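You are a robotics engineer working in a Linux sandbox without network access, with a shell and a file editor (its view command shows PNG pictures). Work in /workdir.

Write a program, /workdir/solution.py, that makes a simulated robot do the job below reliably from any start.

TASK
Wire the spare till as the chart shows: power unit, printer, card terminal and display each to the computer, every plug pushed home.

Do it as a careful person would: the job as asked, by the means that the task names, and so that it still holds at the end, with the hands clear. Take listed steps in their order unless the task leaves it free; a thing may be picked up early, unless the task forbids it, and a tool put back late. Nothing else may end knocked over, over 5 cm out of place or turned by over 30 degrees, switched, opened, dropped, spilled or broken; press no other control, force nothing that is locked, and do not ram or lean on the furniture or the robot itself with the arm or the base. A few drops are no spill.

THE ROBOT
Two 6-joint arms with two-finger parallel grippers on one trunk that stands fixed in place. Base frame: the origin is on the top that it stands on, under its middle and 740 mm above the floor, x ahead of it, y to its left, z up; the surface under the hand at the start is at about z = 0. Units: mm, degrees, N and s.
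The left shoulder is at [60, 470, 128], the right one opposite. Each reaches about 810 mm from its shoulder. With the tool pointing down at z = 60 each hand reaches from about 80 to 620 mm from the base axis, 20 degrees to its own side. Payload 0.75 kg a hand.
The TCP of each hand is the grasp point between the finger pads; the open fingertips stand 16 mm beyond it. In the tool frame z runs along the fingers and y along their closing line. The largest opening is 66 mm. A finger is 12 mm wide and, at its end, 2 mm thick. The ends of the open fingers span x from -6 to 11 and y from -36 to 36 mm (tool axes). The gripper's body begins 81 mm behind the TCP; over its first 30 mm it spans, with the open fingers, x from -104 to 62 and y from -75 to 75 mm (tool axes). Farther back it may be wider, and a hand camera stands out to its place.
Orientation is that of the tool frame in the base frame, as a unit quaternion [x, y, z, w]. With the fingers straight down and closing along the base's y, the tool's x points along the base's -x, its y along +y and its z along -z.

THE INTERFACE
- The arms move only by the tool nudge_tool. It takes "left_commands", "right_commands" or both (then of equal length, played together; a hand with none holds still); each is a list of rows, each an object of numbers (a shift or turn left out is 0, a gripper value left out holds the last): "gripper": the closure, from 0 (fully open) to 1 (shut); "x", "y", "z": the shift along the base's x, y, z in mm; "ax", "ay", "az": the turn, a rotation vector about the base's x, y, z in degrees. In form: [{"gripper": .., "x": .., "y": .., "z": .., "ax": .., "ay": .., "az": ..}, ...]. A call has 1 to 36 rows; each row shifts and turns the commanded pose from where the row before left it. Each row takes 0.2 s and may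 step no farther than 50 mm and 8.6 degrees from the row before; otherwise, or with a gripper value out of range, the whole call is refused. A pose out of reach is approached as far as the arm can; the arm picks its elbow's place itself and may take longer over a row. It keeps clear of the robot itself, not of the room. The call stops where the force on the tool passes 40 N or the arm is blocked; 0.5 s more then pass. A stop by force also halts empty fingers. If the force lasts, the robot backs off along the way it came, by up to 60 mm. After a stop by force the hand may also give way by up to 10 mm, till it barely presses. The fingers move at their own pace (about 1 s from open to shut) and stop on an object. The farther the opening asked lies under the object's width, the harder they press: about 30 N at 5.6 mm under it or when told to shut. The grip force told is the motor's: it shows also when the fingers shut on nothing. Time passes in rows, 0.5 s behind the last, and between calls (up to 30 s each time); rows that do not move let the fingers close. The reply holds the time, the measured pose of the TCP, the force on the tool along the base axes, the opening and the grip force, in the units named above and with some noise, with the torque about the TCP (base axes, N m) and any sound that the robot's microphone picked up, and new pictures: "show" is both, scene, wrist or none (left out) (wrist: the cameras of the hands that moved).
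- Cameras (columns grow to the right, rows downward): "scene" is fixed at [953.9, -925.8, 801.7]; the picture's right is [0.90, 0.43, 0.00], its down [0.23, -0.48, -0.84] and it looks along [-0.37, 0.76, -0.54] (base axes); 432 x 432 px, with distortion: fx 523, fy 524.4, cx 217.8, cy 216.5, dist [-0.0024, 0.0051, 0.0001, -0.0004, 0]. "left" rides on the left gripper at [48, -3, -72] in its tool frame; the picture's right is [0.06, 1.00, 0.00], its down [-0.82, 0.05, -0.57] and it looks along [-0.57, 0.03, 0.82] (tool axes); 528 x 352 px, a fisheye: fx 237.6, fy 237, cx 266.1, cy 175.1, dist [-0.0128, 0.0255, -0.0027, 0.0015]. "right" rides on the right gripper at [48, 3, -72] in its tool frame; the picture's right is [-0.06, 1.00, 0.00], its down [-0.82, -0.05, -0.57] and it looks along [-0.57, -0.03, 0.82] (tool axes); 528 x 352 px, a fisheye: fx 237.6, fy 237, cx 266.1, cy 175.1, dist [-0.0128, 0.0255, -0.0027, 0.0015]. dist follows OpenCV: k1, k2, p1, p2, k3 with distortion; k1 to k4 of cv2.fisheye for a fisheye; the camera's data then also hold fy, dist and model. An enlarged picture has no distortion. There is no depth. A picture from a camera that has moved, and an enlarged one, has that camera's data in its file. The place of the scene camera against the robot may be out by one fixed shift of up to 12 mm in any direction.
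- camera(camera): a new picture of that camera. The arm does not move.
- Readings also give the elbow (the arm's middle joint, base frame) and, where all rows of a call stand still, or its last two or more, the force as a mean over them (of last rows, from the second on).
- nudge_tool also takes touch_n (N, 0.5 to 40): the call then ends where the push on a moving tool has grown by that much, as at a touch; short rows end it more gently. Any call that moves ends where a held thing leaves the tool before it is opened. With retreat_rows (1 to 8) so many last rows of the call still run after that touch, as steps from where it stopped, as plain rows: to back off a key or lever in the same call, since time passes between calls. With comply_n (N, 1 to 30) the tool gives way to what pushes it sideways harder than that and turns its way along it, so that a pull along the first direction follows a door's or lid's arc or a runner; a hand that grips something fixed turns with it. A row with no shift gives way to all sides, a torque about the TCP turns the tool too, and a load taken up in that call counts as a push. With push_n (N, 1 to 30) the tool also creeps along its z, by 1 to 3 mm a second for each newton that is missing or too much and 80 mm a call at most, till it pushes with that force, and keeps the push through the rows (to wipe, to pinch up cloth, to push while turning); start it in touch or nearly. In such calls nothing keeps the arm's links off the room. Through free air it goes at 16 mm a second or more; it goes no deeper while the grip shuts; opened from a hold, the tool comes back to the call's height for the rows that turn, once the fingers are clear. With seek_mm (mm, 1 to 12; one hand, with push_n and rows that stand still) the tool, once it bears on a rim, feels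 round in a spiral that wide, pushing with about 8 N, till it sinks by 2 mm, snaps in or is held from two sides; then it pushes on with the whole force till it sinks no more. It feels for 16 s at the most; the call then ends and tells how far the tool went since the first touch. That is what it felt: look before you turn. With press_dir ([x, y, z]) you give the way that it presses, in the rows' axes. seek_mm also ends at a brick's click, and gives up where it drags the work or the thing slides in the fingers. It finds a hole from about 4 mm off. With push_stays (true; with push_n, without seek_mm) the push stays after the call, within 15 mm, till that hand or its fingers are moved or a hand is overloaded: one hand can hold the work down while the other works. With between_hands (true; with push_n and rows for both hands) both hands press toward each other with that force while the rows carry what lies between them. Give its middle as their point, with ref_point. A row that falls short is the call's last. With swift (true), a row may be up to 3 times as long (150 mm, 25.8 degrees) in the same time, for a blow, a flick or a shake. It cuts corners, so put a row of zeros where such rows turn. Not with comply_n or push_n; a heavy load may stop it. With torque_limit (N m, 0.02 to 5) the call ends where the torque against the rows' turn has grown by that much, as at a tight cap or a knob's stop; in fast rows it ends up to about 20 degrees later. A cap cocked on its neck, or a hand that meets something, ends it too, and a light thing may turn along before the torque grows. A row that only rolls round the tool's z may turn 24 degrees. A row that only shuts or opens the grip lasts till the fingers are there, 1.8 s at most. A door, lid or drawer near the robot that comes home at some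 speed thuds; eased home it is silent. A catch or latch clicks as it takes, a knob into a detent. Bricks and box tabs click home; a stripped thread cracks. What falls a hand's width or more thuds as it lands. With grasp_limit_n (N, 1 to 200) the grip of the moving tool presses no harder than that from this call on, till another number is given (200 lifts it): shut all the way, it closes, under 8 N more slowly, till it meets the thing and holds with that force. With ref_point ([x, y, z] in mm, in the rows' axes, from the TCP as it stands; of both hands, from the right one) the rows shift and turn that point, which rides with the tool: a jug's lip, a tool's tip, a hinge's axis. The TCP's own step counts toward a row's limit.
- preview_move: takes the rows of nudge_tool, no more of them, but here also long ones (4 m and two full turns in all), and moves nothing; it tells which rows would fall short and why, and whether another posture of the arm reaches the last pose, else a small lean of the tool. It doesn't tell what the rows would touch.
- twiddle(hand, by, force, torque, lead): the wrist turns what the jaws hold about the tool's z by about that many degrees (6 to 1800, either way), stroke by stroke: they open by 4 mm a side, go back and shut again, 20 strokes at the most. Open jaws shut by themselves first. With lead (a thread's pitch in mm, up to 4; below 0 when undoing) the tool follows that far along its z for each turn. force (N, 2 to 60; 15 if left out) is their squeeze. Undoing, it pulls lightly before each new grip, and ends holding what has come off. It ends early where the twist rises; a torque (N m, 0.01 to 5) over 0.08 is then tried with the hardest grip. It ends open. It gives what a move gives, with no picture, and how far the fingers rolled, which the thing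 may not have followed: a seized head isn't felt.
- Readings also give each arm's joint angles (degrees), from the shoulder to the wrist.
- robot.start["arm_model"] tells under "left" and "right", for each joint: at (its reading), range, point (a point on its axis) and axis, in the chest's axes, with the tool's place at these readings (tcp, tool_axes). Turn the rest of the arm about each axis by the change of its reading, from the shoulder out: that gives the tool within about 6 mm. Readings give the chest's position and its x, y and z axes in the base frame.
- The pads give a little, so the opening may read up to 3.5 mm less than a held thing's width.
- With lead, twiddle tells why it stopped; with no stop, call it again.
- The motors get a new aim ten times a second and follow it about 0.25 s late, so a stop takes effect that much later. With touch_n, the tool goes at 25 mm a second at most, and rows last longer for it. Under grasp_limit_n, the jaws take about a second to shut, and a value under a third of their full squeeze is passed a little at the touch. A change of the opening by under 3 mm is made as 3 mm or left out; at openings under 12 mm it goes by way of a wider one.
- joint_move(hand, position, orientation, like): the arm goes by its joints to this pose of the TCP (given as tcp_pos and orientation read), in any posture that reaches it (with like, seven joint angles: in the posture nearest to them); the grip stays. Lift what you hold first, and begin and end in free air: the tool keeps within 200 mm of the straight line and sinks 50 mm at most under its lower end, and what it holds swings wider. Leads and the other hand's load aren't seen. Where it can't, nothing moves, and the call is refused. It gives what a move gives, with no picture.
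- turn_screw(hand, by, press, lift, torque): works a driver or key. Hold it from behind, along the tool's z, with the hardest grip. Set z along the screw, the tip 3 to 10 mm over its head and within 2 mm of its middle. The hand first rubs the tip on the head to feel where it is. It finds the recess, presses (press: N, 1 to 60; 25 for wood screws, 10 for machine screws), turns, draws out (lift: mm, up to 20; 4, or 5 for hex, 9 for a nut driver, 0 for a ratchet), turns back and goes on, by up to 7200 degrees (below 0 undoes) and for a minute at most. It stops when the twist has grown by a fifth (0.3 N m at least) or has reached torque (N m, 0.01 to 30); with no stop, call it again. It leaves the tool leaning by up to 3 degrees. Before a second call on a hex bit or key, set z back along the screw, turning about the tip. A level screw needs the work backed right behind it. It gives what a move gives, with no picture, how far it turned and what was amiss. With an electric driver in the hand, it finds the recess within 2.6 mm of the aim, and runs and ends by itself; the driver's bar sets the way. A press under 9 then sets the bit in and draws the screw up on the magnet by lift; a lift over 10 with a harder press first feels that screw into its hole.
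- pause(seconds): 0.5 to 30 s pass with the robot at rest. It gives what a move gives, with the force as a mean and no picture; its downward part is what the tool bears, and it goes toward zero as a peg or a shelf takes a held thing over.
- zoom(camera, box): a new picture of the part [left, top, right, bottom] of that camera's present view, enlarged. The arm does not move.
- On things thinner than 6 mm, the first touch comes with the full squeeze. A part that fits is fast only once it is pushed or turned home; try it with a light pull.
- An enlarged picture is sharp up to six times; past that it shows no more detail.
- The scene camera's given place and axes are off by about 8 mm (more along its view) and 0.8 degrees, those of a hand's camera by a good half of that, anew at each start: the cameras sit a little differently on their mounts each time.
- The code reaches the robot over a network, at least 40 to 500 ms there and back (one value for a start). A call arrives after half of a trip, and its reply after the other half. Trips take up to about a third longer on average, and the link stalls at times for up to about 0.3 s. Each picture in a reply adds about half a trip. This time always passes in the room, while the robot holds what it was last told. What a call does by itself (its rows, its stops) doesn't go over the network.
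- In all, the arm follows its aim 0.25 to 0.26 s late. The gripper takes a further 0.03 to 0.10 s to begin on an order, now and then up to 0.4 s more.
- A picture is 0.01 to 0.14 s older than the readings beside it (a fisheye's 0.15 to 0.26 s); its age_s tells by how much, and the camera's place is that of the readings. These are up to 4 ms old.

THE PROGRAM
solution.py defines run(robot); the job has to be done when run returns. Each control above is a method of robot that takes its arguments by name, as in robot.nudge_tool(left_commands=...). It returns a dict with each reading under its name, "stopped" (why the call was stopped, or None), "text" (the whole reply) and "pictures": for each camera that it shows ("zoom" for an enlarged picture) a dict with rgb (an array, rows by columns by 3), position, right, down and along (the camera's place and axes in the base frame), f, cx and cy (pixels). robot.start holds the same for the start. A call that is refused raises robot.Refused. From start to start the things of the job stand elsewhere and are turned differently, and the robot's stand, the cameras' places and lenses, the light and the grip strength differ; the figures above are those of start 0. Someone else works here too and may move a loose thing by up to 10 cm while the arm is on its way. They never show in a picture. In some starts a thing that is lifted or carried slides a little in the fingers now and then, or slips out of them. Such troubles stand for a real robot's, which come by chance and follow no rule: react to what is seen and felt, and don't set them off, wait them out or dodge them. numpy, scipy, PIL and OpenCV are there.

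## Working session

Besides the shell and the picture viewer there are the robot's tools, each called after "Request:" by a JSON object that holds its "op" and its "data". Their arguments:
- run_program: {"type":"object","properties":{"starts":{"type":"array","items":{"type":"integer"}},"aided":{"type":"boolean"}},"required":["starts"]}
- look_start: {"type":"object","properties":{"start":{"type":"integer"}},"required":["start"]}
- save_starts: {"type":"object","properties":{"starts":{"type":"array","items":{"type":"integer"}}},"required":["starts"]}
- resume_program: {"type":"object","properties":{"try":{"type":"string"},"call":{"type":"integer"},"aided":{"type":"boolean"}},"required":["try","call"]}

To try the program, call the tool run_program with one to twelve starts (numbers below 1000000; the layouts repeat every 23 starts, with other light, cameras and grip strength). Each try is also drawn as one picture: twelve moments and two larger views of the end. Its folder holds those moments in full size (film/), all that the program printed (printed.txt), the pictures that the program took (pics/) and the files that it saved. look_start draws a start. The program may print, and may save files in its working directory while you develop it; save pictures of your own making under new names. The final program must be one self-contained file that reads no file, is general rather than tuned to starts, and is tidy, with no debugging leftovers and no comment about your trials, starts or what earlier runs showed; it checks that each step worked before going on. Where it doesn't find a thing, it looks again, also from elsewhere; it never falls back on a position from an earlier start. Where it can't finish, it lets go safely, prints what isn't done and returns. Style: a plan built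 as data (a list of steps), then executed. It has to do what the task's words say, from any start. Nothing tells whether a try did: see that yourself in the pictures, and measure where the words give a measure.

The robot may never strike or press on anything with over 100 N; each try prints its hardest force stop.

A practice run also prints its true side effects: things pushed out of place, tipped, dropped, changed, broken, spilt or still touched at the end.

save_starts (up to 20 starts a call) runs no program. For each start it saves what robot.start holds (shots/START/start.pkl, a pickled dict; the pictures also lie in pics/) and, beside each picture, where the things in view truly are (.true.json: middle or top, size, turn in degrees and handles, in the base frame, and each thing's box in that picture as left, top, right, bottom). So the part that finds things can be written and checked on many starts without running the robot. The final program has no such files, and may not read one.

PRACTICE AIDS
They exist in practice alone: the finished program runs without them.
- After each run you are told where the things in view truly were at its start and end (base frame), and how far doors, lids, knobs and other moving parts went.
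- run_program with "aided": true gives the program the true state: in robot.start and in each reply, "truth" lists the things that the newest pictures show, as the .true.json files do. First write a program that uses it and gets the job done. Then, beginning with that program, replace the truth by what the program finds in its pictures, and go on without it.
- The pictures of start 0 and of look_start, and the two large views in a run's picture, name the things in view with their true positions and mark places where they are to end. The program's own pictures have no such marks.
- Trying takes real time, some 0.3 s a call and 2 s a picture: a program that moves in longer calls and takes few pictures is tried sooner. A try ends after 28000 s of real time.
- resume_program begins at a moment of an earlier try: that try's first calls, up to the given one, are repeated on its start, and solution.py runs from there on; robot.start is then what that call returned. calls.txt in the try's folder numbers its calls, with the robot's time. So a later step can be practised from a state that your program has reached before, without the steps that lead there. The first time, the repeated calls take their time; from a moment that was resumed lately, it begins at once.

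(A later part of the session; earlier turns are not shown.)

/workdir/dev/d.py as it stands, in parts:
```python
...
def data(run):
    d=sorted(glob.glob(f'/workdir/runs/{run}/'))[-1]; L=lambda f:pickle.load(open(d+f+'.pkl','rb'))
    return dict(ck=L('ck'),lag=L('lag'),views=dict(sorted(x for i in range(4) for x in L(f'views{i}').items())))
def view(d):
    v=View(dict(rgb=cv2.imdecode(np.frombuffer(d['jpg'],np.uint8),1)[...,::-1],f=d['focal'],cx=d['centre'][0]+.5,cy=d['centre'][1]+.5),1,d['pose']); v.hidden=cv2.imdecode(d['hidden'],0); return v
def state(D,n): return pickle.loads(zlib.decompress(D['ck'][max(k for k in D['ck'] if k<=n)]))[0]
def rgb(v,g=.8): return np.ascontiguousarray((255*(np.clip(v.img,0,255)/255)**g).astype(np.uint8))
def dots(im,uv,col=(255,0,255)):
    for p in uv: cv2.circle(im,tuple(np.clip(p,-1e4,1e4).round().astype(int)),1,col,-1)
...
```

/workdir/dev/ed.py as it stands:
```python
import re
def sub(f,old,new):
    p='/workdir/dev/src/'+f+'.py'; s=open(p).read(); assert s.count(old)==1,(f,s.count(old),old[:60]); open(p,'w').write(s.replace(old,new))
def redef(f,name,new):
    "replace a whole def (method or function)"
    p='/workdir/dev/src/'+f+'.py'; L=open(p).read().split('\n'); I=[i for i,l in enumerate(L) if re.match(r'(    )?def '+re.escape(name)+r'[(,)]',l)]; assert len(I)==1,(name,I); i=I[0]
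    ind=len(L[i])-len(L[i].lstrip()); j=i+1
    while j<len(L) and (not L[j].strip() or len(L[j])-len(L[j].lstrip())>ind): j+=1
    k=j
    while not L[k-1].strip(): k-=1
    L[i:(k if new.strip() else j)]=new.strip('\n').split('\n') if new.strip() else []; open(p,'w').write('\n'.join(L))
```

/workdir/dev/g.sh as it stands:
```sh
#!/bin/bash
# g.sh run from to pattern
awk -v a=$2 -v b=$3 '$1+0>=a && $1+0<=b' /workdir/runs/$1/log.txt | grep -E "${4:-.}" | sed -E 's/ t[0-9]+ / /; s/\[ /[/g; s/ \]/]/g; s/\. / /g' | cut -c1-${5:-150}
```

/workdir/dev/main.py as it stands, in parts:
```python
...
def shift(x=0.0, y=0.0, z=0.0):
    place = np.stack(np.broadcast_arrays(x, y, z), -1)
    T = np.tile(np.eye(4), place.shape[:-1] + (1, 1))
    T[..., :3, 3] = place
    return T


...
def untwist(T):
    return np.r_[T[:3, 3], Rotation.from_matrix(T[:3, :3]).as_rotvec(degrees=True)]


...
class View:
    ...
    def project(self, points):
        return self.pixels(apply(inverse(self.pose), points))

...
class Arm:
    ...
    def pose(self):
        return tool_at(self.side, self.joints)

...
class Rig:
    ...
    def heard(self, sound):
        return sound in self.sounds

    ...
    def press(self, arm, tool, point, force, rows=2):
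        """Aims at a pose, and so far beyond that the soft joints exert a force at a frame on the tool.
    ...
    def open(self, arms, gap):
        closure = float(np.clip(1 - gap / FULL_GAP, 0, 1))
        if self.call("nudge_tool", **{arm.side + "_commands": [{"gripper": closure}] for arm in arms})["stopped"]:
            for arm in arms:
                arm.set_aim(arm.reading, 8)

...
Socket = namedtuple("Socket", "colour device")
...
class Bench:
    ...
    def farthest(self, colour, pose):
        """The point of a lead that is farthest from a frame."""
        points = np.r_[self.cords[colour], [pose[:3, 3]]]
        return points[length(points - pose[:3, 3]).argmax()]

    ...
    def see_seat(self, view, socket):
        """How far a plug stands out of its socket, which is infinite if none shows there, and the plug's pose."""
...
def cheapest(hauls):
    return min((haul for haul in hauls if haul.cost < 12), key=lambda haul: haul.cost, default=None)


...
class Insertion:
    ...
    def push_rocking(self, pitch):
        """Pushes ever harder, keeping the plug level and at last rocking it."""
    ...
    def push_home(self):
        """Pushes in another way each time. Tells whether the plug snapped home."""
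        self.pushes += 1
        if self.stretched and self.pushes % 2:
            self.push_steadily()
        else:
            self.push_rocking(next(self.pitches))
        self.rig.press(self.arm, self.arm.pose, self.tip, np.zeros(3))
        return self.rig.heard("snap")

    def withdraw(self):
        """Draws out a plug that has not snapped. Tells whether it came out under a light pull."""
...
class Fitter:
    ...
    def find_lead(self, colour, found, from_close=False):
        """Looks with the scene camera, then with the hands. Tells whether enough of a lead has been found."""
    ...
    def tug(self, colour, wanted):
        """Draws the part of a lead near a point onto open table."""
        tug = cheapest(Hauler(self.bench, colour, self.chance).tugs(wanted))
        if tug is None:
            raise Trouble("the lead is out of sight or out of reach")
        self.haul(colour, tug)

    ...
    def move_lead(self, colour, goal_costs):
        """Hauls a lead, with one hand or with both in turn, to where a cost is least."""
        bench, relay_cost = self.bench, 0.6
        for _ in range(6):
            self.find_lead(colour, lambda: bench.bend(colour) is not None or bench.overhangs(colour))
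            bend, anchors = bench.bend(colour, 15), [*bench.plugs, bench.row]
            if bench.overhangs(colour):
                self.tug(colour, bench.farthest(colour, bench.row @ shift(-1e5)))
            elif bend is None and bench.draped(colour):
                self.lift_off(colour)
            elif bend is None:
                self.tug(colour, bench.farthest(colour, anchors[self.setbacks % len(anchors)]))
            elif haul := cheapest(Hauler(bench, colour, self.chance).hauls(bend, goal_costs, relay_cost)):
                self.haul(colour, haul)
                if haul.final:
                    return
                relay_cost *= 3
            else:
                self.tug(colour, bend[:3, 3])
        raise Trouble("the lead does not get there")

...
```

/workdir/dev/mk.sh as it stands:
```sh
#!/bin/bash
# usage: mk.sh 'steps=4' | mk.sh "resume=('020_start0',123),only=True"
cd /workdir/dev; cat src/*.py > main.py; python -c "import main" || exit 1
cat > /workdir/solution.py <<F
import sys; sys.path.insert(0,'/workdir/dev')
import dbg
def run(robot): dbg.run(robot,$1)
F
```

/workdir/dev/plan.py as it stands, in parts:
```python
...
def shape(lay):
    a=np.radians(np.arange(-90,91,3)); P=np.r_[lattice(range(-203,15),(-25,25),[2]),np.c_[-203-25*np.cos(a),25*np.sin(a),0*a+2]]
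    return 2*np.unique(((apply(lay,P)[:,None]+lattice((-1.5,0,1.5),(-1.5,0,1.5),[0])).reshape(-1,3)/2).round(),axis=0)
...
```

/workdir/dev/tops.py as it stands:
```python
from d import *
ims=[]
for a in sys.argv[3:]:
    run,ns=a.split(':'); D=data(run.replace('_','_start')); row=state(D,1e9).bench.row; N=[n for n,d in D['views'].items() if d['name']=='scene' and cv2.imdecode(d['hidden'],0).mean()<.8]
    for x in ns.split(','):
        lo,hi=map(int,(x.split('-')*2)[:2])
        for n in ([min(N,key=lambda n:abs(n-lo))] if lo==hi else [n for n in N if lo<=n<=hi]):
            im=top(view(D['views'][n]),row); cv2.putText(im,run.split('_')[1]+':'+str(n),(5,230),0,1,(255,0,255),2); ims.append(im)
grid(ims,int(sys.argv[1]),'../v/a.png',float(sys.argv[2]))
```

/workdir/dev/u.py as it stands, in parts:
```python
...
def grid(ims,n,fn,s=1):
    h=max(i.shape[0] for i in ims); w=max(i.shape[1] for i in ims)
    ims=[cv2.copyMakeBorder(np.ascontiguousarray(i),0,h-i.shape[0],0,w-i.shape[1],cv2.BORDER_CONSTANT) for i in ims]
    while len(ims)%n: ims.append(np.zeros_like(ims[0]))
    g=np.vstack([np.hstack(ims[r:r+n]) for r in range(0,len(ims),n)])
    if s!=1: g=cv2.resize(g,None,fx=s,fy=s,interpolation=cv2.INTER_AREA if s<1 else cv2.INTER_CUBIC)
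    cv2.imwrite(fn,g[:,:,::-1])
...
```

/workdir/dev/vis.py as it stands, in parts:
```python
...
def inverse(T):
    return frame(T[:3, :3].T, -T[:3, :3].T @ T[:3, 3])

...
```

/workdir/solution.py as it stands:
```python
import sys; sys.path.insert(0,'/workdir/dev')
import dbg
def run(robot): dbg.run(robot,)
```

```bash
cd /workdir/dev && cat > t9.py <<'E'
from d import *
M.DBG=lambda *a:None
for run in sorted(glob.glob('/workdir/runs/'+sys.argv[1])):
    D=data(run.split('/')[-1]); b=state(D,1e9).bench; s=Socket(sys.argv[2],sys.argv[3])
    print(run[-8:],' '.join('%d:%.1f'%(n,b.see_seat(view(d),s)[0]) for n,d in D['views'].items() if d['name']=='scene' and s in state(D,n).bench.filled))
E
python t9.py '069*' red 'power unit'; grep -n "PLUG right (red power" -A40 ../runs/069_start266/log.txt | grep -v "fit\|near" | cut -c1-150; grep -n "PLUG right (red power" -A40 ../runs/069_start264/log.txt | grep  "push\|enter" | cut -c1-150
```

```text
start259 496:0.2 546:0.1 582:0.1 611:0.2 666:0.3 712:0.1 743:0.3 793:0.2 894:inf 913:inf 922:0.3
start260 502:0.4 551:0.3 582:0.4 611:0.4 659:0.4 708:0.3 738:0.4 797:0.4 909:inf 929:inf 937:0.3
start261 474:0.8 522:1.4 559:0.8 610:0.9 640:0.6 690:0.6 725:1.1 773:0.7 894:1.0
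start263 523:-0.3 572:-0.4 607:-0.4 656:-0.3 689:-0.2 746:-0.2 781:-0.5 838:-0.2 945:inf 962:inf 971:-0.2
start264 485:1.8 531:1.7 561:1.7 605:1.8 637:1.7 684:1.7 714:1.7 747:1.6 796:1.7 897:inf 916:inf 924:1.7
start265 483:0.6 536:0.6 571:0.7 624:0.7 653:0.7 706:0.7 737:0.7 783:0.6 898:inf 916:inf 924:0.7
start266 534:1.8 584:1.8 619:1.7 679:1.7 710:1.6 762:1.6 797:1.6 844:1.7 948:inf 966:inf 975:1.6
start267 404:-0.6 448:-0.3 479:-0.8 512:-0.4 562:-0.5 612:-0.4 651:-0.4 706:-0.5 758:-0.2 793:-0.4 827:-0.4 881:-0.4 989:inf 1007:inf 1016:-0.3
start268 535:0.9 583:0.9 624:0.6 662:0.6 710:0.9 758:1.0 796:0.9 828:0.1 883:0.7 994:0.7 1016:0.8 1025:1.0
start269 406:0.1 453:0.1 484:0.2 538:0.2 588:-0.0 623:0.2 668:-0.6 719:-0.3 754:0.0 809:-0.1 910:inf 927:inf 936:0.0
start270 551:-0.5 597:-0.4 628:-0.5 658:-0.3 690:-0.4 740:-0.4 790:-0.5 825:-0.3 873:-0.4 982:-0.4 1001:-0.6 1009:-0.5
start271 483:0.3 530:0.2 563:0.3 592:0.2 648:0.2 703:0.3 733:0.2 782:0.3 886:inf 906:inf 914:0.3
165:495 t759 PLUG right (red power unit)
166-495 t759 CK plug_in
168-500 t765 hold [-9.6 0.1 0.7 1.1 -0.1 0. ] gap 14.80 ([ 474. -360. 36. -180. 92.] [ 522. -298. 6. 142. 90.])
171-503 t766 hold [-9.5 0.1 0.2 0.3 0.2 0. ] gap 14.80 ([ 466. -360. 35. -180. 92.] [ 522. -298. 6. 142. 90.])
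174-506 t768 hold [-9.3 0.1 -0.1 -0.2 0.7 -0.1] gap 14.80 ([ 461. -361. 35. -180. 92.] [ 522. -298. 6. 142. 90.])
179-511 t772 enter 0 [ 1.8 -0.1 -0.1]
180-512 t773 enter 3 [ 2.6 0.1 -0.1]
181-513 t774 enter 6 [ 3. 0. -0.]
182-514 t775 enter 9 [ 3.1 -0.2 -0.1]
183-515 t776 push 8.00 [ 4.2 0. 0.1 0. -2.5 0.1] [10.2 0.6 0.6]
184-516 t777 push 12.00 [ 5. -0.1 0. 0. -3.2 0.1] [-0.1 -4. 1.2]
185-517 t778 push 16.00 [ 6.5 0.1 -0.1 -0.1 -2.9 0.3] [17.6 0.3 1. ]
186-518 t779 push 16.00 [ 6.6 0. -0.1 -0.1 -2.3 -0.2] [20.9 0.9 0.2]
187-519 t780 ! snap
188-519 t780 push 20.00 [ 9.5 0.1 0.4 0.1 -5.1 0.6] [ 2.6 -4. -7.2] snap
189-525 t795 cal 56 [14.8 0.9 2.4 -0.6 -0.6 -0.5 0.5 0. 0. 0.4 1.5 5.3 0.3 -0. 0.1 0.8 -1.9 1.2] [426.8 -46.2 0.6] [-309.8 -194.8 180.1 300.2]
190-534 t795 survey red ([ 526. -291. 147.]) (1065 765 0 511)
191-534 t795 CK step
192-534 t795 PICK right red [ 526. -291. 147.] [-9. 0. 0. 0. 0.]
196-547 t820 hold [-9. 0.1 -1.6 -0.1 -0. 0.1] gap 14.80 ([ 442. -360. 35. -179. 93.] [ 520. -296. 39. 148. 90.])
197-547 t820 PLUG right (red computer)
198-547 t820 CK plug_in
200-552 t827 hold [-9.1 0.1 -0.8 3.1 -0. -0.1] gap 14.80 ([ 442. -360. 35. -179. 93.] [ 474. -130. 33. -180. 95.])
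203-555 t828 hold [-9. 0.1 -1.1 2.9 0.5 -0.2] gap 14.80 ([ 442. -360. 35. -179. 93.] [ 467. -128. 36. -180. 95.])
171-464 t850 enter 0 [1. 0.2 0.2]
172-465 t852 enter 3 [2.9 0.2 0.6]
173-466 t853 enter 6 [3. 0.2 0.4]
174-467 t854 enter 9 [3.3 0.1 0.4]
175-468 t855 push 8.00 [ 4. 0.1 0.5 -0.1 -2.5 -0.1] [ 8.1 -1.3 0.6]
176-469 t856 push 12.00 [ 4.8 0.3 0.3 0.1 -2.5 -0.7] [ 9.5 -0.8 5. ]
177-470 t858 push 16.00 [ 5.6 0.2 0.2 -0.1 -2.2 -0.4] [17.4 -0.2 -0.5]
179-471 t859 push 20.00 [ 9.2 0.2 0.6 0.3 -4.9 0.2] [ 3.9 -3.9 -3.4] snap
```

```bash
cd /workdir/dev && python - <<'E'
import glob,re,numpy as np,collections
H=collections.defaultdict(list)
for f in sorted(glob.glob('/workdir/runs/069*/log.txt')):
    L=[l for l in open(f) if ' seat ' in l]
    for l in L[8:]:
        H[re.search(r'\((.*)\)',l)[1]].append(-float(re.search(r'\[(.*)\]',l)[1].split()[0]))
for k in sorted(H): print(k.ljust(22),H[k])
E
sed -n 1,75p src/a_base.py
```

```text
blue computer          [-0.1, 0.5, 0.4, 0.8, -0.0, 0.1, 0.0, 0.0, 0.1, -0.0, 0.0, 0.3]
blue printer           [0.1, 0.2, -0.1, 0.4, 0.3, 0.0, -0.1, 0.3, 0.2, -0.2, 0.4, 0.3]
green computer         [-0.2, -0.1, -0.1, 0.0, -0.0, 0.1, 0.0, -0.1, 0.2, 0.0, 0.5, 0.3]
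green display          [0.0, -0.0, 0.5, 0.1, 0.1, 0.3, 0.4, 0.1, 0.8, -0.1, 0.1, 0.4]
red computer           [0.7, -0.0, 0.2, 0.3, 0.3, 0.2, 0.5, -0.1, 0.5, -0.2, 0.5, 0.7]
red power unit         [0.2, 0.2, 0.7, -0.1, 1.2, 0.6, 1.6, 0.0, 1.0, 0.3, -0.1, 0.3]
yellow card terminal   [0.2, 0.0, 0.1, 0.3, 0.1, 0.0, 0.5, 0.0, 0.2, 0.2, 0.2, 0.9]
yellow computer        [0.0, 0.1, -0.1, 0.0, 0.1, -0.0, -0.1, -0.1, -0.0, -0.3, 0.7, 0.0]
"""Wires the spare till: each coloured lead joins the computer to the device labelled in its colour.

Lengths are in mm and angles in degrees. Poses are 4 x 4 frames. A plug's x points to its tip, a
socket's x into its device, and the z of both is up.
"""
from collections import namedtuple
from contextlib import suppress
from itertools import chain, combinations, cycle, permutations, product

import cv2
import numpy as np
from scipy.ndimage import gaussian_filter, map_coordinates
from scipy.sparse.csgraph import connected_components, dijkstra
from scipy.spatial import cKDTree
from scipy.spatial.transform import Rotation

# ------------------------------------------------------------------------------ the things of the job

DEVICES = {"red": "power unit", "blue": "printer", "yellow": "card terminal", "green": "display"}
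COLOURS = tuple(DEVICES)
HUES = {"red": (0, 27), "blue": (222, 36), "yellow": (52, 24), "green": (125, 44)}

BODY = {colour: np.array([15, 10.5 if colour == "green" else 8, 6.0]) for colour in COLOURS}
TIP = {"red": (9.6, 2.72, 2.72), "blue": (9, 6, 2.25), "yellow": (13, 5.87, 4), "green": (9, 7, 2.25)}
ROUNDING, RELIEF, CHAMFER, LYING_Z = 1.85, 10.0, 1.65, 6.0
RIM = {"red": (3.7, 3.7), "blue": (7.1, 3.15), "yellow": (6.95, 4.95), "green": (8.1, 3.15)}
LABEL, LABEL_UP, SOCKET_Z = (20.1, 6.3), 19.7, 36.0
PORTS = dict(zip(COLOURS, (-78.0, -26.0, 26.0, 78.0)))  # the computer's sockets, along its face
CORD_Z, LEAD_WIDTH = 2.0, 50.0  # a slack lead lies in a U, with its plugs side by side
BEND_BACK, HALF_LEAD = 228.0, 243.0  # from the plugs to the U's bend, straight and along the cord
TABLE_FRONT, TABLE_HALF, ROW_HALF = 245.0, 700.0, 375.0  # from the middle of the computer's face
CHART_HALF, CHART_TOP, CHART_PITCH = 215.0, 420.0, 93.3
CHART_MARKS = (((36, 12.5), 310.0), ((7.5, 9.2), 282.8), ((7.5, 9.2), 221.8))  # of each colour: half sizes, height

# Boxes of a housing: from and to behind its face, half width, height.
HOUSINGS = {
    "computer": [(0, 140, 110, 72)],
    "power unit": [(0, 110, 30, 70)],
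    "printer": [(0, 140, 55, 96), (33, 108, 48, 108), (98, 112, 40, 135)],
    "card terminal": [(0, 150, 40, 72)],
    "display": [(0, 75, 50, 70), (46, 74, 67, 138)],
}


class Trouble(Exception):
    """A step did not work."""


# ------------------------------------------------------------------------------------------ geometry

X, Y, Z = range(3)
CORNERS = np.array(list(product((-1.0, 1.0), repeat=3)))


def shift(x=0.0, y=0.0, z=0.0):
    place = np.stack(np.broadcast_arrays(x, y, z), -1)
    T = np.tile(np.eye(4), place.shape[:-1] + (1, 1))
    T[..., :3, 3] = place
    return T


def turn(axis, angle):
    T = np.tile(np.eye(4), np.shape(angle) + (1, 1))
    i, j = (axis + 1) % 3, (axis + 2) % 3
    T[..., i, i] = T[..., j, j] = np.cos(np.radians(angle))
    T[..., j, i] = np.sin(np.radians(angle))
    T[..., i, j] = -T[..., j, i]
    return T


def flat(x, y, z, yaw):
    return shift(x, y, z) @ turn(Z, yaw)


def frame(rotation, place):
```

```bash
cd /workdir/dev && cat > e.py <<'E'
from ed import *
sub('f_job','''            self.push_rocking(next(self.pitches))
        self.rig.press(''','''            self.push_rocking(next(self.pitches))
        if self.rig.heard("snap"):  # the catch may take before the plug is quite flush
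            self.rig.press(self.arm, shift(*1.5 * self.pose[:3, X]) @ self.arm.pose, self.tip, 14 * self.pose[:3, X])
            DBG("after", untwist(inverse(self.pose) @ self.arm.pose @ self.tip), (self.drag - self.arm.force) @ self.pose[:3, :3])
        self.rig.press(''')
E
python e.py; ./g.sh 069_start270 90 300 'HAUL|cord|pinched|PRINT|survey|snag|LOOK|!' 170; python tops.py 2 1.0 069_270:60-260
```

```text
93 survey green ([581 -128 57.] [619 -157 56.]) (1314 944 1286 1020)
93 HAUL right green 2.21 0.26 [474.6 -337.7] [5.1 90 -12.] to [502 -242 255.] False
99 cord [2 4 0.] 0.75
108 pinched 2.30 [1.1 -1.2 1.3] [-3.6 -2.5 13.6]
124 survey green ([468 -222 256.] [521 -243 252.]) (1311 945 1387 1199)
124 HAUL left green 0.76 0.16 [568.9 -22.] [-7.1 90 -12.] to [530 358 270.] True
129 cord [4.1 -3.9 3.] 0.95
138 pinched 2.60 [3.4 0.8 5.5] [1.3 -1.3 3.]
154 survey yellow ([519 -169 122.] [506 -174 128.]) (1312 946 1344 900)
154 HAUL right yellow 2.23 0.22 [594.1 -402.2] [-35.3 90 0.] to [487 -242 255.] False
159 cord [27.5 47.5 36.] 0.39
159 PRINT Setback in trying to clear the yellow lead away: the cord is not where it was seen
170 survey yellow ([519 -169 122.] [506 -174 128.]) (1311 945 1350 898)
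170 HAUL right yellow 2.45 0.39 [599.3 -406.2] [-21.3 -90 0.] to [487 -242 255.] False
175 cord [25.1 51.5 39.] 0.29
180 pinched 0.00 [-1.1 -0.3 32.3] [9.4 2.4 -1.8]
185 pinched 0.00 [-2 -0.3 22.2] [-1.7 -0.5 -2.8]
193 pinched 0.00 [1.1 -0.9 11.1] [10.3 2 0.5]
194 PRINT Setback in trying to clear the yellow lead away: the fingers did not get the cord alone
207 survey yellow ([506 -174 129.]) (1311 944 1338 898)
207 HAUL right yellow 2.34 0.27 [625.4 -390.1] [25.2 90 0.] to [487 -242 255.] False
212 cord [5.4 13.2 9.] 0.16
212 PRINT Setback in trying to clear the yellow lead away: the cord is not where it was seen
223 survey yellow ([506 -174 129.]) (1311 945 1337 899)
223 HAUL right yellow 2.38 0.23 [628 -379.9] [36.9 90 0.] to [487 -242 255.] False
228 cord [1.6 9.4 6.] 0.28
228 PRINT Setback in trying to clear the yellow lead away: the cord is not where it was seen
231 PRINT Not done
239 survey blue ([583 88 241.] [625 65 241.]) (1310 945 1338 900)
239 HAUL left blue 0.68 0.68 [656.5 235.5] [0 -90 12.] to TUG False
244 cord [2 0 0.] 0.91
253 pinched 2.30 [2.7 0.1 2.7] [-3.6 2 2.5]
269 survey blue ([630 40 286.] [555 35 289.]) (1303 1232 1336 899)
269 HAUL left blue 2.43 0.10 [539.9 256.9] [5.2 -90 0.] to [486 198 105.] False
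275 cord [0.2 -1.2 3.] 0.73
284 pinched 2.60 [0.5 3 1.6] [-7.7 4.2 9.2]
300 survey blue ([523 208 102.] [462 191 101.]) (1309 1233 1338 898)
300 HAUL right blue 1.40 0.12 [541.6 -20.7] [-4.5 -90 -12.] to [502 -122 105.] True
```

View /workdir/v/a.png

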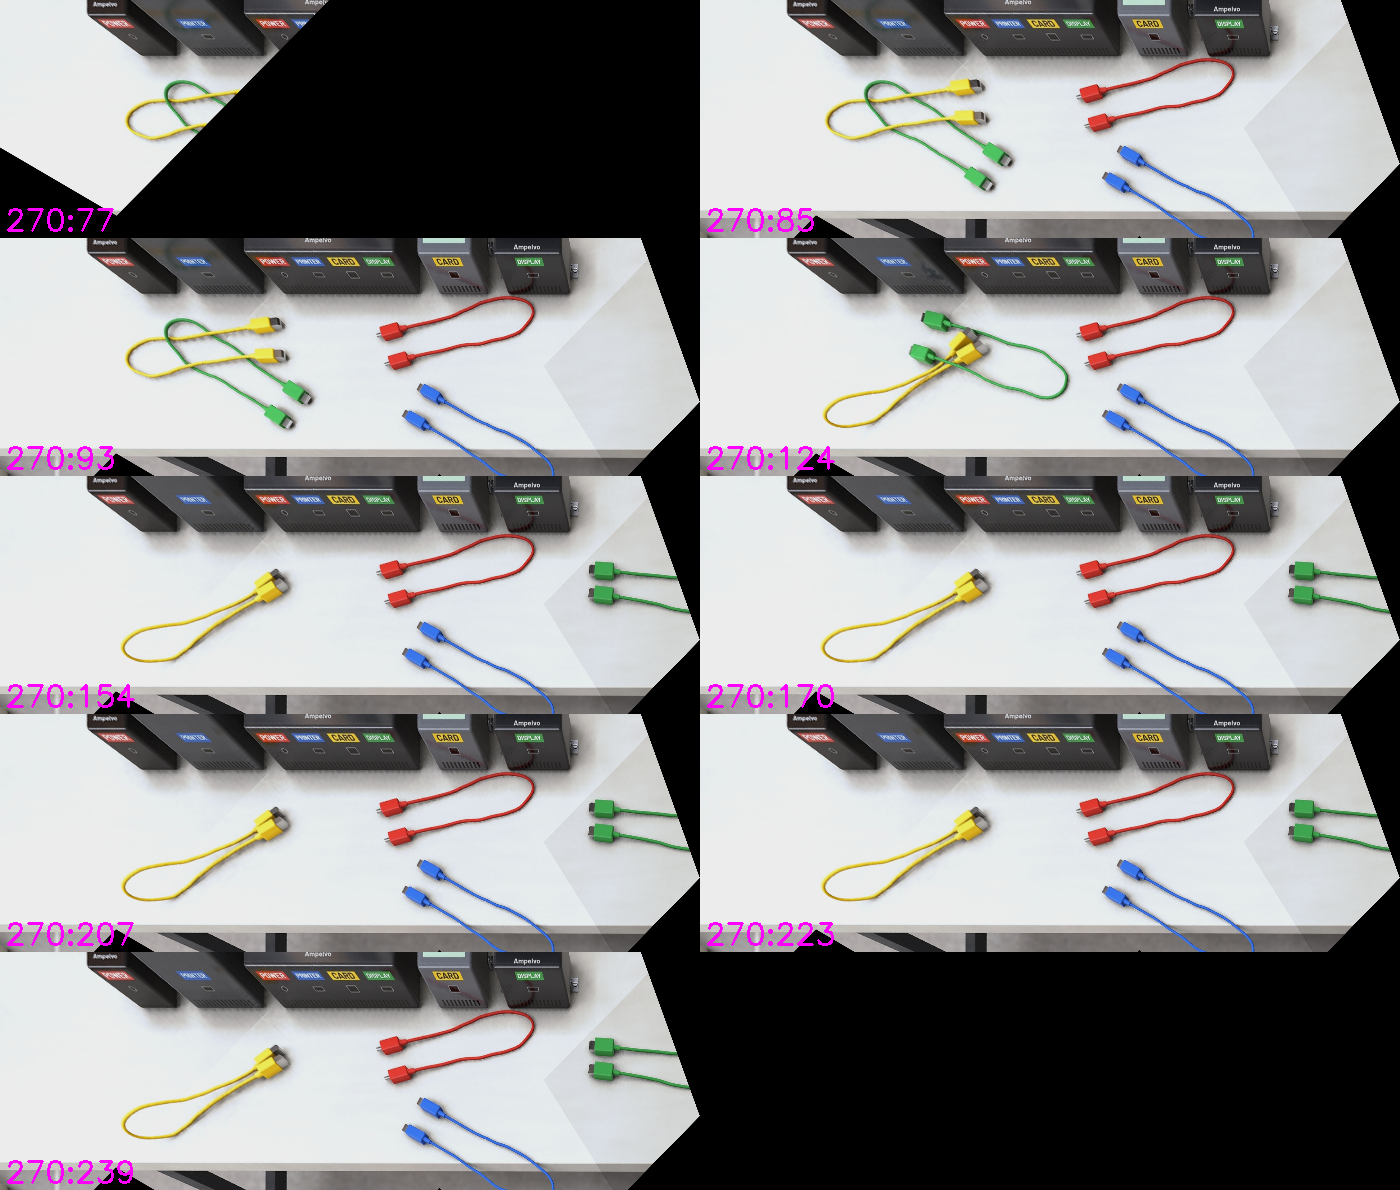

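```bash
cd /workdir/dev && cat > t10.py <<'E'
from d import *
D=data('069_start270'); ims=[]
for n in (159,175,212,228):
    v=view(D['views'][n]); b=state(D,n).bench; im=rgb(v); dots(im,v.project(b.cords['yellow'])); cv2.putText(im,str(n),(5,30),0,1,(255,0,255),2); ims.append(im)
v=view(D['views'][154]); u,w=v.project(np.array([570,-300,0])).astype(int); ims.append(cv2.resize(rgb(v)[w-200:w+200,u-200:u+200],ims[0].shape[1::-1]))
grid(ims,3,'/workdir/v/a.png',.8)
E
python t10.py; ./g.sh 069_start270 600 720 'HAUL|cord|pinched|PRINT|survey|snag|LOOK|!' 170
```

```text
603 cord [-2 2 0.] 0.74
612 pinched 3.00 [3.1 -1.7 2.] [0.1 -0.7 11.7]
628 survey yellow ([513 -104 65.] [455 -80 121.]) (700 735 1203 890)
628 HAUL right yellow 3.37 0.12 [550.6 -281.] [-3.9 -90 0.] to [502 -23 135.] True
633 cord [2 0 0.] 0.64
642 pinched 2.30 [-0 -0.2 1.4] [-5.6 -2.9 10.7]
658 survey yellow ([541 -1 127.] [501 -29 131.]) (711 695 1387 889)
690 survey yellow ([483 141 167.] [501 -22 214.]) (699 729 1184 893)
```

View /workdir/v/a.png

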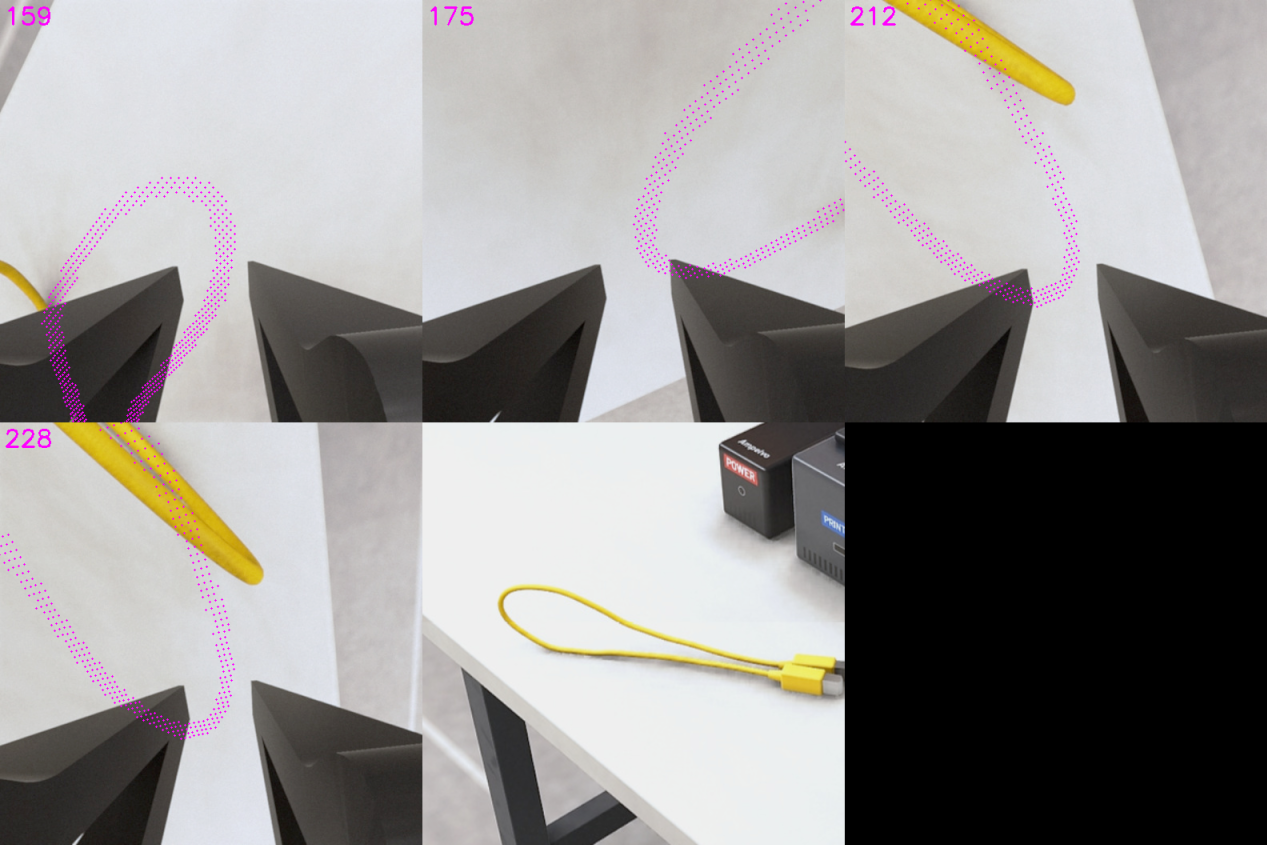

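```bash
cd /workdir/dev && cat > e.py <<'E'
from ed import *
sub('f_job','''        for _ in range(6):
            self.find_lead(colour, lambda: bench.bend''','''        for moves in range(6):
            self.find_lead(colour, lambda: bench.bend''')
sub('f_job','''            elif haul := cheapest(''','''            elif self.setbacks == 2 and not moves:  # a bend that stands up is not where it seems to lie
                self.tug(colour, bench.farthest(colour, bend))
            elif haul := cheapest(''')
E
python e.py; ./g.sh 069_start270 585 604 'HAUL|cord|pinched|PRINT|survey|snag|LOOK|!' 170; ./mk.sh "resume=('069_start270',154),steps=6"
```

```text
597 survey yellow ([510 -178 157.] [528 -149 136.]) (780 742 1212 890)
597 HAUL right yellow 0.43 0.43 [657.5 -236.9] [0 -90 0.] to TUG False
603 cord [-2 2 0.] 0.74
```

Request:
{"op": "resume_program", "data": {"try": "069_start270", "call": 154, "aided": true}}

```text
start 270: the program ran to its end; ended at 510 s after 130 calls; force stops 0; side effects: none; picture: runs/070_start270/film.png
truly, at the start (base frame, mm): red lead middle [474.0, 147.0, 3.0]; red plug middle [533.0, 29.0, 6.0], turned -164.0 degrees; red plug middle [487.0, 16.0, 6.0], turned -164.0 degrees; blue lead middle [671.0, 183.0, -1.0]; blue plug middle [629.0, 58.0, 6.0], turned 151.0 degrees; blue plug middle [587.0, 81.0, 6.0], turned 151.0 degrees; yellow lead middle [519.0, -315.0, 4.0]; yellow plug middle [526.0, -181.0, 6.0], turned 3.0 degrees; yellow plug middle [477.0, -188.0, 6.0], turned 10.0 degrees; green lead middle [532.0, -260.0, 3.0]; green plug middle [622.0, -165.0, 6.0], turned -34.0 degrees; green plug middle [583.0, -137.0, 6.0], turned -33.0 degrees; wiring chart middle [184.0, 61.0, 210.0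], turned 75.0 degrees
truly, at the end (base frame, mm): red lead middle [474.0, 147.0, 3.0]; red plug middle [533.0, 29.0, 6.0], turned -164.0 degrees; red plug middle [487.0, 16.0, 6.0], turned -164.0 degrees; blue lead middle [671.0, 183.0, -1.0]; blue plug middle [629.0, 58.0, 6.0], turned 151.0 degrees; blue plug middle [587.0, 81.0, 6.0], turned 151.0 degrees; yellow lead middle [324.0, 474.0, 3.0]; yellow plug middle [390.0, 360.0, 6.0], turned -145.0 degrees; yellow plug middle [420.0, 380.0, 6.0], turned -142.0 degrees; green lead middle [519.0, 484.0, 3.0]; green plug middle [489.0, 355.0, 6.0], turned 176.0 degrees; green plug middle [527.0, 355.0, 6.0], turned 173.0 degrees
```

```bash
cd /workdir/dev; ./g.sh 070_start270 90 500 'HAUL|cord|pinched|PRINT|survey|snag|LOOK|!' 170; python tops.py 2 1.0 070_270:60-460
```

```text
162 survey yellow ([519 -169 121.] [506 -174 128.]) (1321 941 1413 896)
162 HAUL right yellow 2.23 0.17 [624.1 -390.5] [25.7 90 0.] to [487 -242 255.] False
167 cord [5.5 11.2 9.] 0.17
167 PRINT Setback in trying to clear the yellow lead away: the cord is not where it was seen
178 survey yellow ([519 -169 121.] [506 -174 128.]) (1321 940 1415 895)
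178 HAUL right yellow 2.42 0.31 [624.1 -390.5] [25.9 90 0.] to [487 -242 255.] False
183 cord [5.5 11.2 9.] 0.18
183 PRINT Setback in trying to clear the yellow lead away: the cord is not where it was seen
194 survey yellow ([519 -169 121.] [506 -174 128.]) (1322 942 1415 895)
194 HAUL right yellow 0.74 0.74 [552.5 -232.8] [0 -90 0.] to TUG False
199 cord [4 2 0.] 0.62
208 pinched 2.30 [-0.4 -1.6 3.8] [-10.9 -5.8 9.8]
224 survey yellow ([530 -236 120.] [503 -200 105.]) (1322 940 1380 895)
224 HAUL right yellow 2.35 0.21 [572.5 -425.6] [24.1 90 0.] to [487 -242 255.] False
229 cord [0 -2 0.] 0.77
238 pinched 2.60 [0.2 -1.4 2.] [-7.5 -1.4 8.]
254 survey yellow ([491 -247 249.] [454 -209 247.]) (1324 940 1274 897)
254 HAUL left yellow 1.31 0.24 [573.5 -30.7] [-8.9 90 0.] to [425 398 315.] True
259 cord [2 -1.9 3.] 0.93
268 pinched 2.30 [-2 -6.7 5.] [8.9 -9.1 3.]
```

View /workdir/v/a.png

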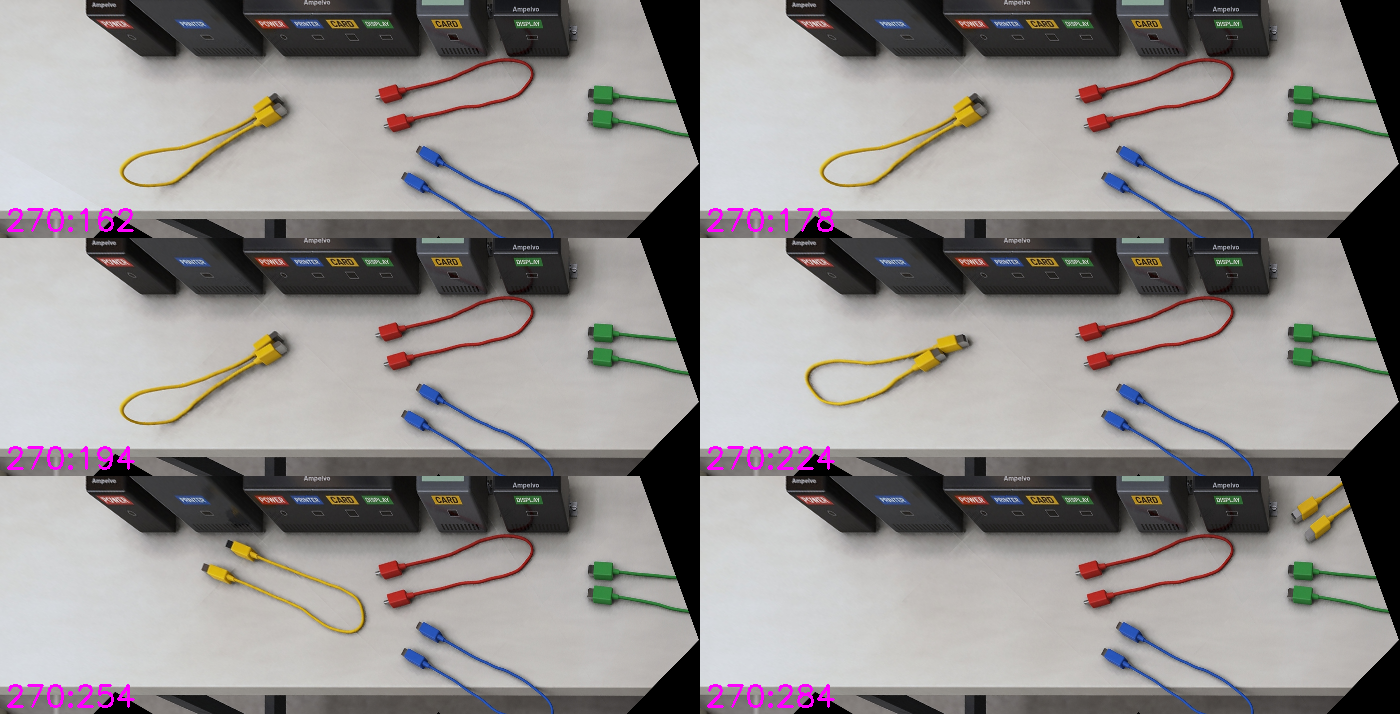

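```bash
cd /workdir/dev && ./g.sh 069_start268 0 2000 'chart|PRINT|!.*[a-z]{7}' 170; echo; ./g.sh 069_start266 620 680 'enter|push|withdraw|!|hold' 170;  echo; ./g.sh 069_start260 670 705 'enter|push|withdraw|!|hold' 170
```

```text
15 chartfit [169.7 -196.4 7.4 -0 -0 -1.3] 0.59
48 == STEP 1 stand the chart clear of the arms
55 chartfit [174.8 -189.4 2.9 -0 -0 -1.1] 0.62
55 chart [171.8 -189.4 0 0 0 -1.1]
73 chartfit [518.9 -6.4 -0.1 -0 -0 -172.4] 0.10
77 chartfit [127.4 28.4 5.9 -0 0 -0.9] 0.28
77 chart [124.4 28.4 0 0 0 -0.9]
77 PRINT Setback in trying to stand the chart clear of the arms: the chart does not stand where it was put
82 chartfit [517.8 -6.3 -0.1 -0 -0 -171.7] 0.09
86 chartfit [132.5 33.4 6.6 -0 -0 -1.] 0.34
86 chart [129.5 33.5 0 0 0 -1.]
104 chartfit [520.3 -2 -0.2 -0 0 -173.] 0.09
108 chartfit [132.8 -3.1 5.7 0 -0 -0.5] 0.35
108 chart [129.8 -3.1 0 0 0 -0.5]
986 == STEP 19 put the chart back
994 chartfit [287.1 25.2 -0.1 0 0 -39.1] 0.04
998 chartfit [132.9 -2 5.9 0 -0 -0.6] 0.34
998 chart [129.9 -2 0 0 0 -0.6]
1016 chartfit [170.5 -201.9 -0.7 0 -0 -0.8] 0.61
1016 chart [167.5 -201.9 0 0 0 -0.8]

634 hold [1.7 -0 -0.6 -6.9 0.2 1.] gap 14.80 ([496 83 44 -121 90.] [531 51 6 -133 90.])
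639 hold [1.7 -0.1 -0.6 -6.6 0.2 1.2] gap 14.80 ([477 129 41 -180 95.] [531 51 6 -133 90.])
642 hold [1.7 -0.1 -0.6 -6.6 0.4 1.1] gap 14.80 ([467 131 34 -180 94.] [531 51 6 -133 90.])
645 hold [1.6 -0.1 -0.3 -4.5 0.3 1.] gap 14.80 ([462 129 35 -180 94.] [531 51 6 -134 90.])
650 enter 0 [2.7 0.1 -0.6]
651 enter 3 [4 0.2 -0.7]
652 push 8.00 [6.4 0.4 -0.5 -0 -4.8 -0.1] [5.2 2.5 0.1]
653 push 8.00 [7.2 0.5 -0.5 0.2 -4.5 -0.1] [5.1 3.2 2.4]
654 push 12.00 [8.5 0.4 -0.2 0 -5 0.2] [-0.3 11.3 1.6]
655 push 12.00 [8.5 0.5 -0.1 -0.1 -5.3 0.2] [2.2 7.6 2.2]
656 push 16.00 [9.6 0.4 0.2 0.1 -5.7 -0.1] [24.7 -8.9 -3.1]
657 ! stopped in row 1 (left hand): the force on the tool passed its limit at 40 N (the readings are from after the stop); the commanded pose is now the measured one
658 push 20.00 [9.7 -0.1 0.2 0.2 -5.6 0.] [-2.1 0.3 -4.1]
659 push 14.00 [9.8 0.3 0.3 0.3 -5.8 0.1] [1.5 9 3.4]
660 push 18.00 [9.7 0.5 0.2 0.3 -5.8 0.1] [9.7 6 0.7]
661 push 20.50 [9.9 0.6 0.2 0.3 -5.9 0.1] [17 1.1 -2.4]
662 ! stopped in row 2 (left hand): the force on the tool passed its limit at 40 N (the readings are from after the stop); the commanded pose is now the measured one snap
663 push 23.00 [13.9 0 0.8 0.5 -5.5 -0.1] [-4.2 3.4 -2.3] snap

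673 hold [-12.2 0.1 2 4.2 -0.4 0.2] gap 14.80 ([439 130 36 -180 90.] [488 -60 42 -153 91.])
678 hold [-12.2 0.1 2.1 4.3 -0.4 0.4] gap 14.80 ([439 130 36 -180 90.] [474 -26 42 -180 84.])
681 hold [-12.1 0.1 1.9 4.2 -0.3 0.3] gap 14.80 ([439 130 36 -180 90.] [471 -26 41 -180 84.])
684 hold [-12.1 0.1 1.9 4.1 -0.1 0.3] gap 14.80 ([439 130 36 -180 90.] [464 -27 39 -180 86.])
689 enter 0 [3.5 0.1 -1.3]
690 push 12 [9 1.3 0.5 -0.3 3.8 -0.7] [10 -5.4 1.8] steady
691 push 18 [9.4 1.6 0.7 -0.7 3.5 -0.7] [12.1 -11.5 -0.1] steady
692 push 22 [9.7 2 0.3 -0.6 3.5 -0.2] [19.9 1.8 -5.6] steady
693 ! stopped in row 5 (right hand): the force on the tool passed its limit at 40 N (the readings are from after the stop); the commanded pose is now the measured one sna
```

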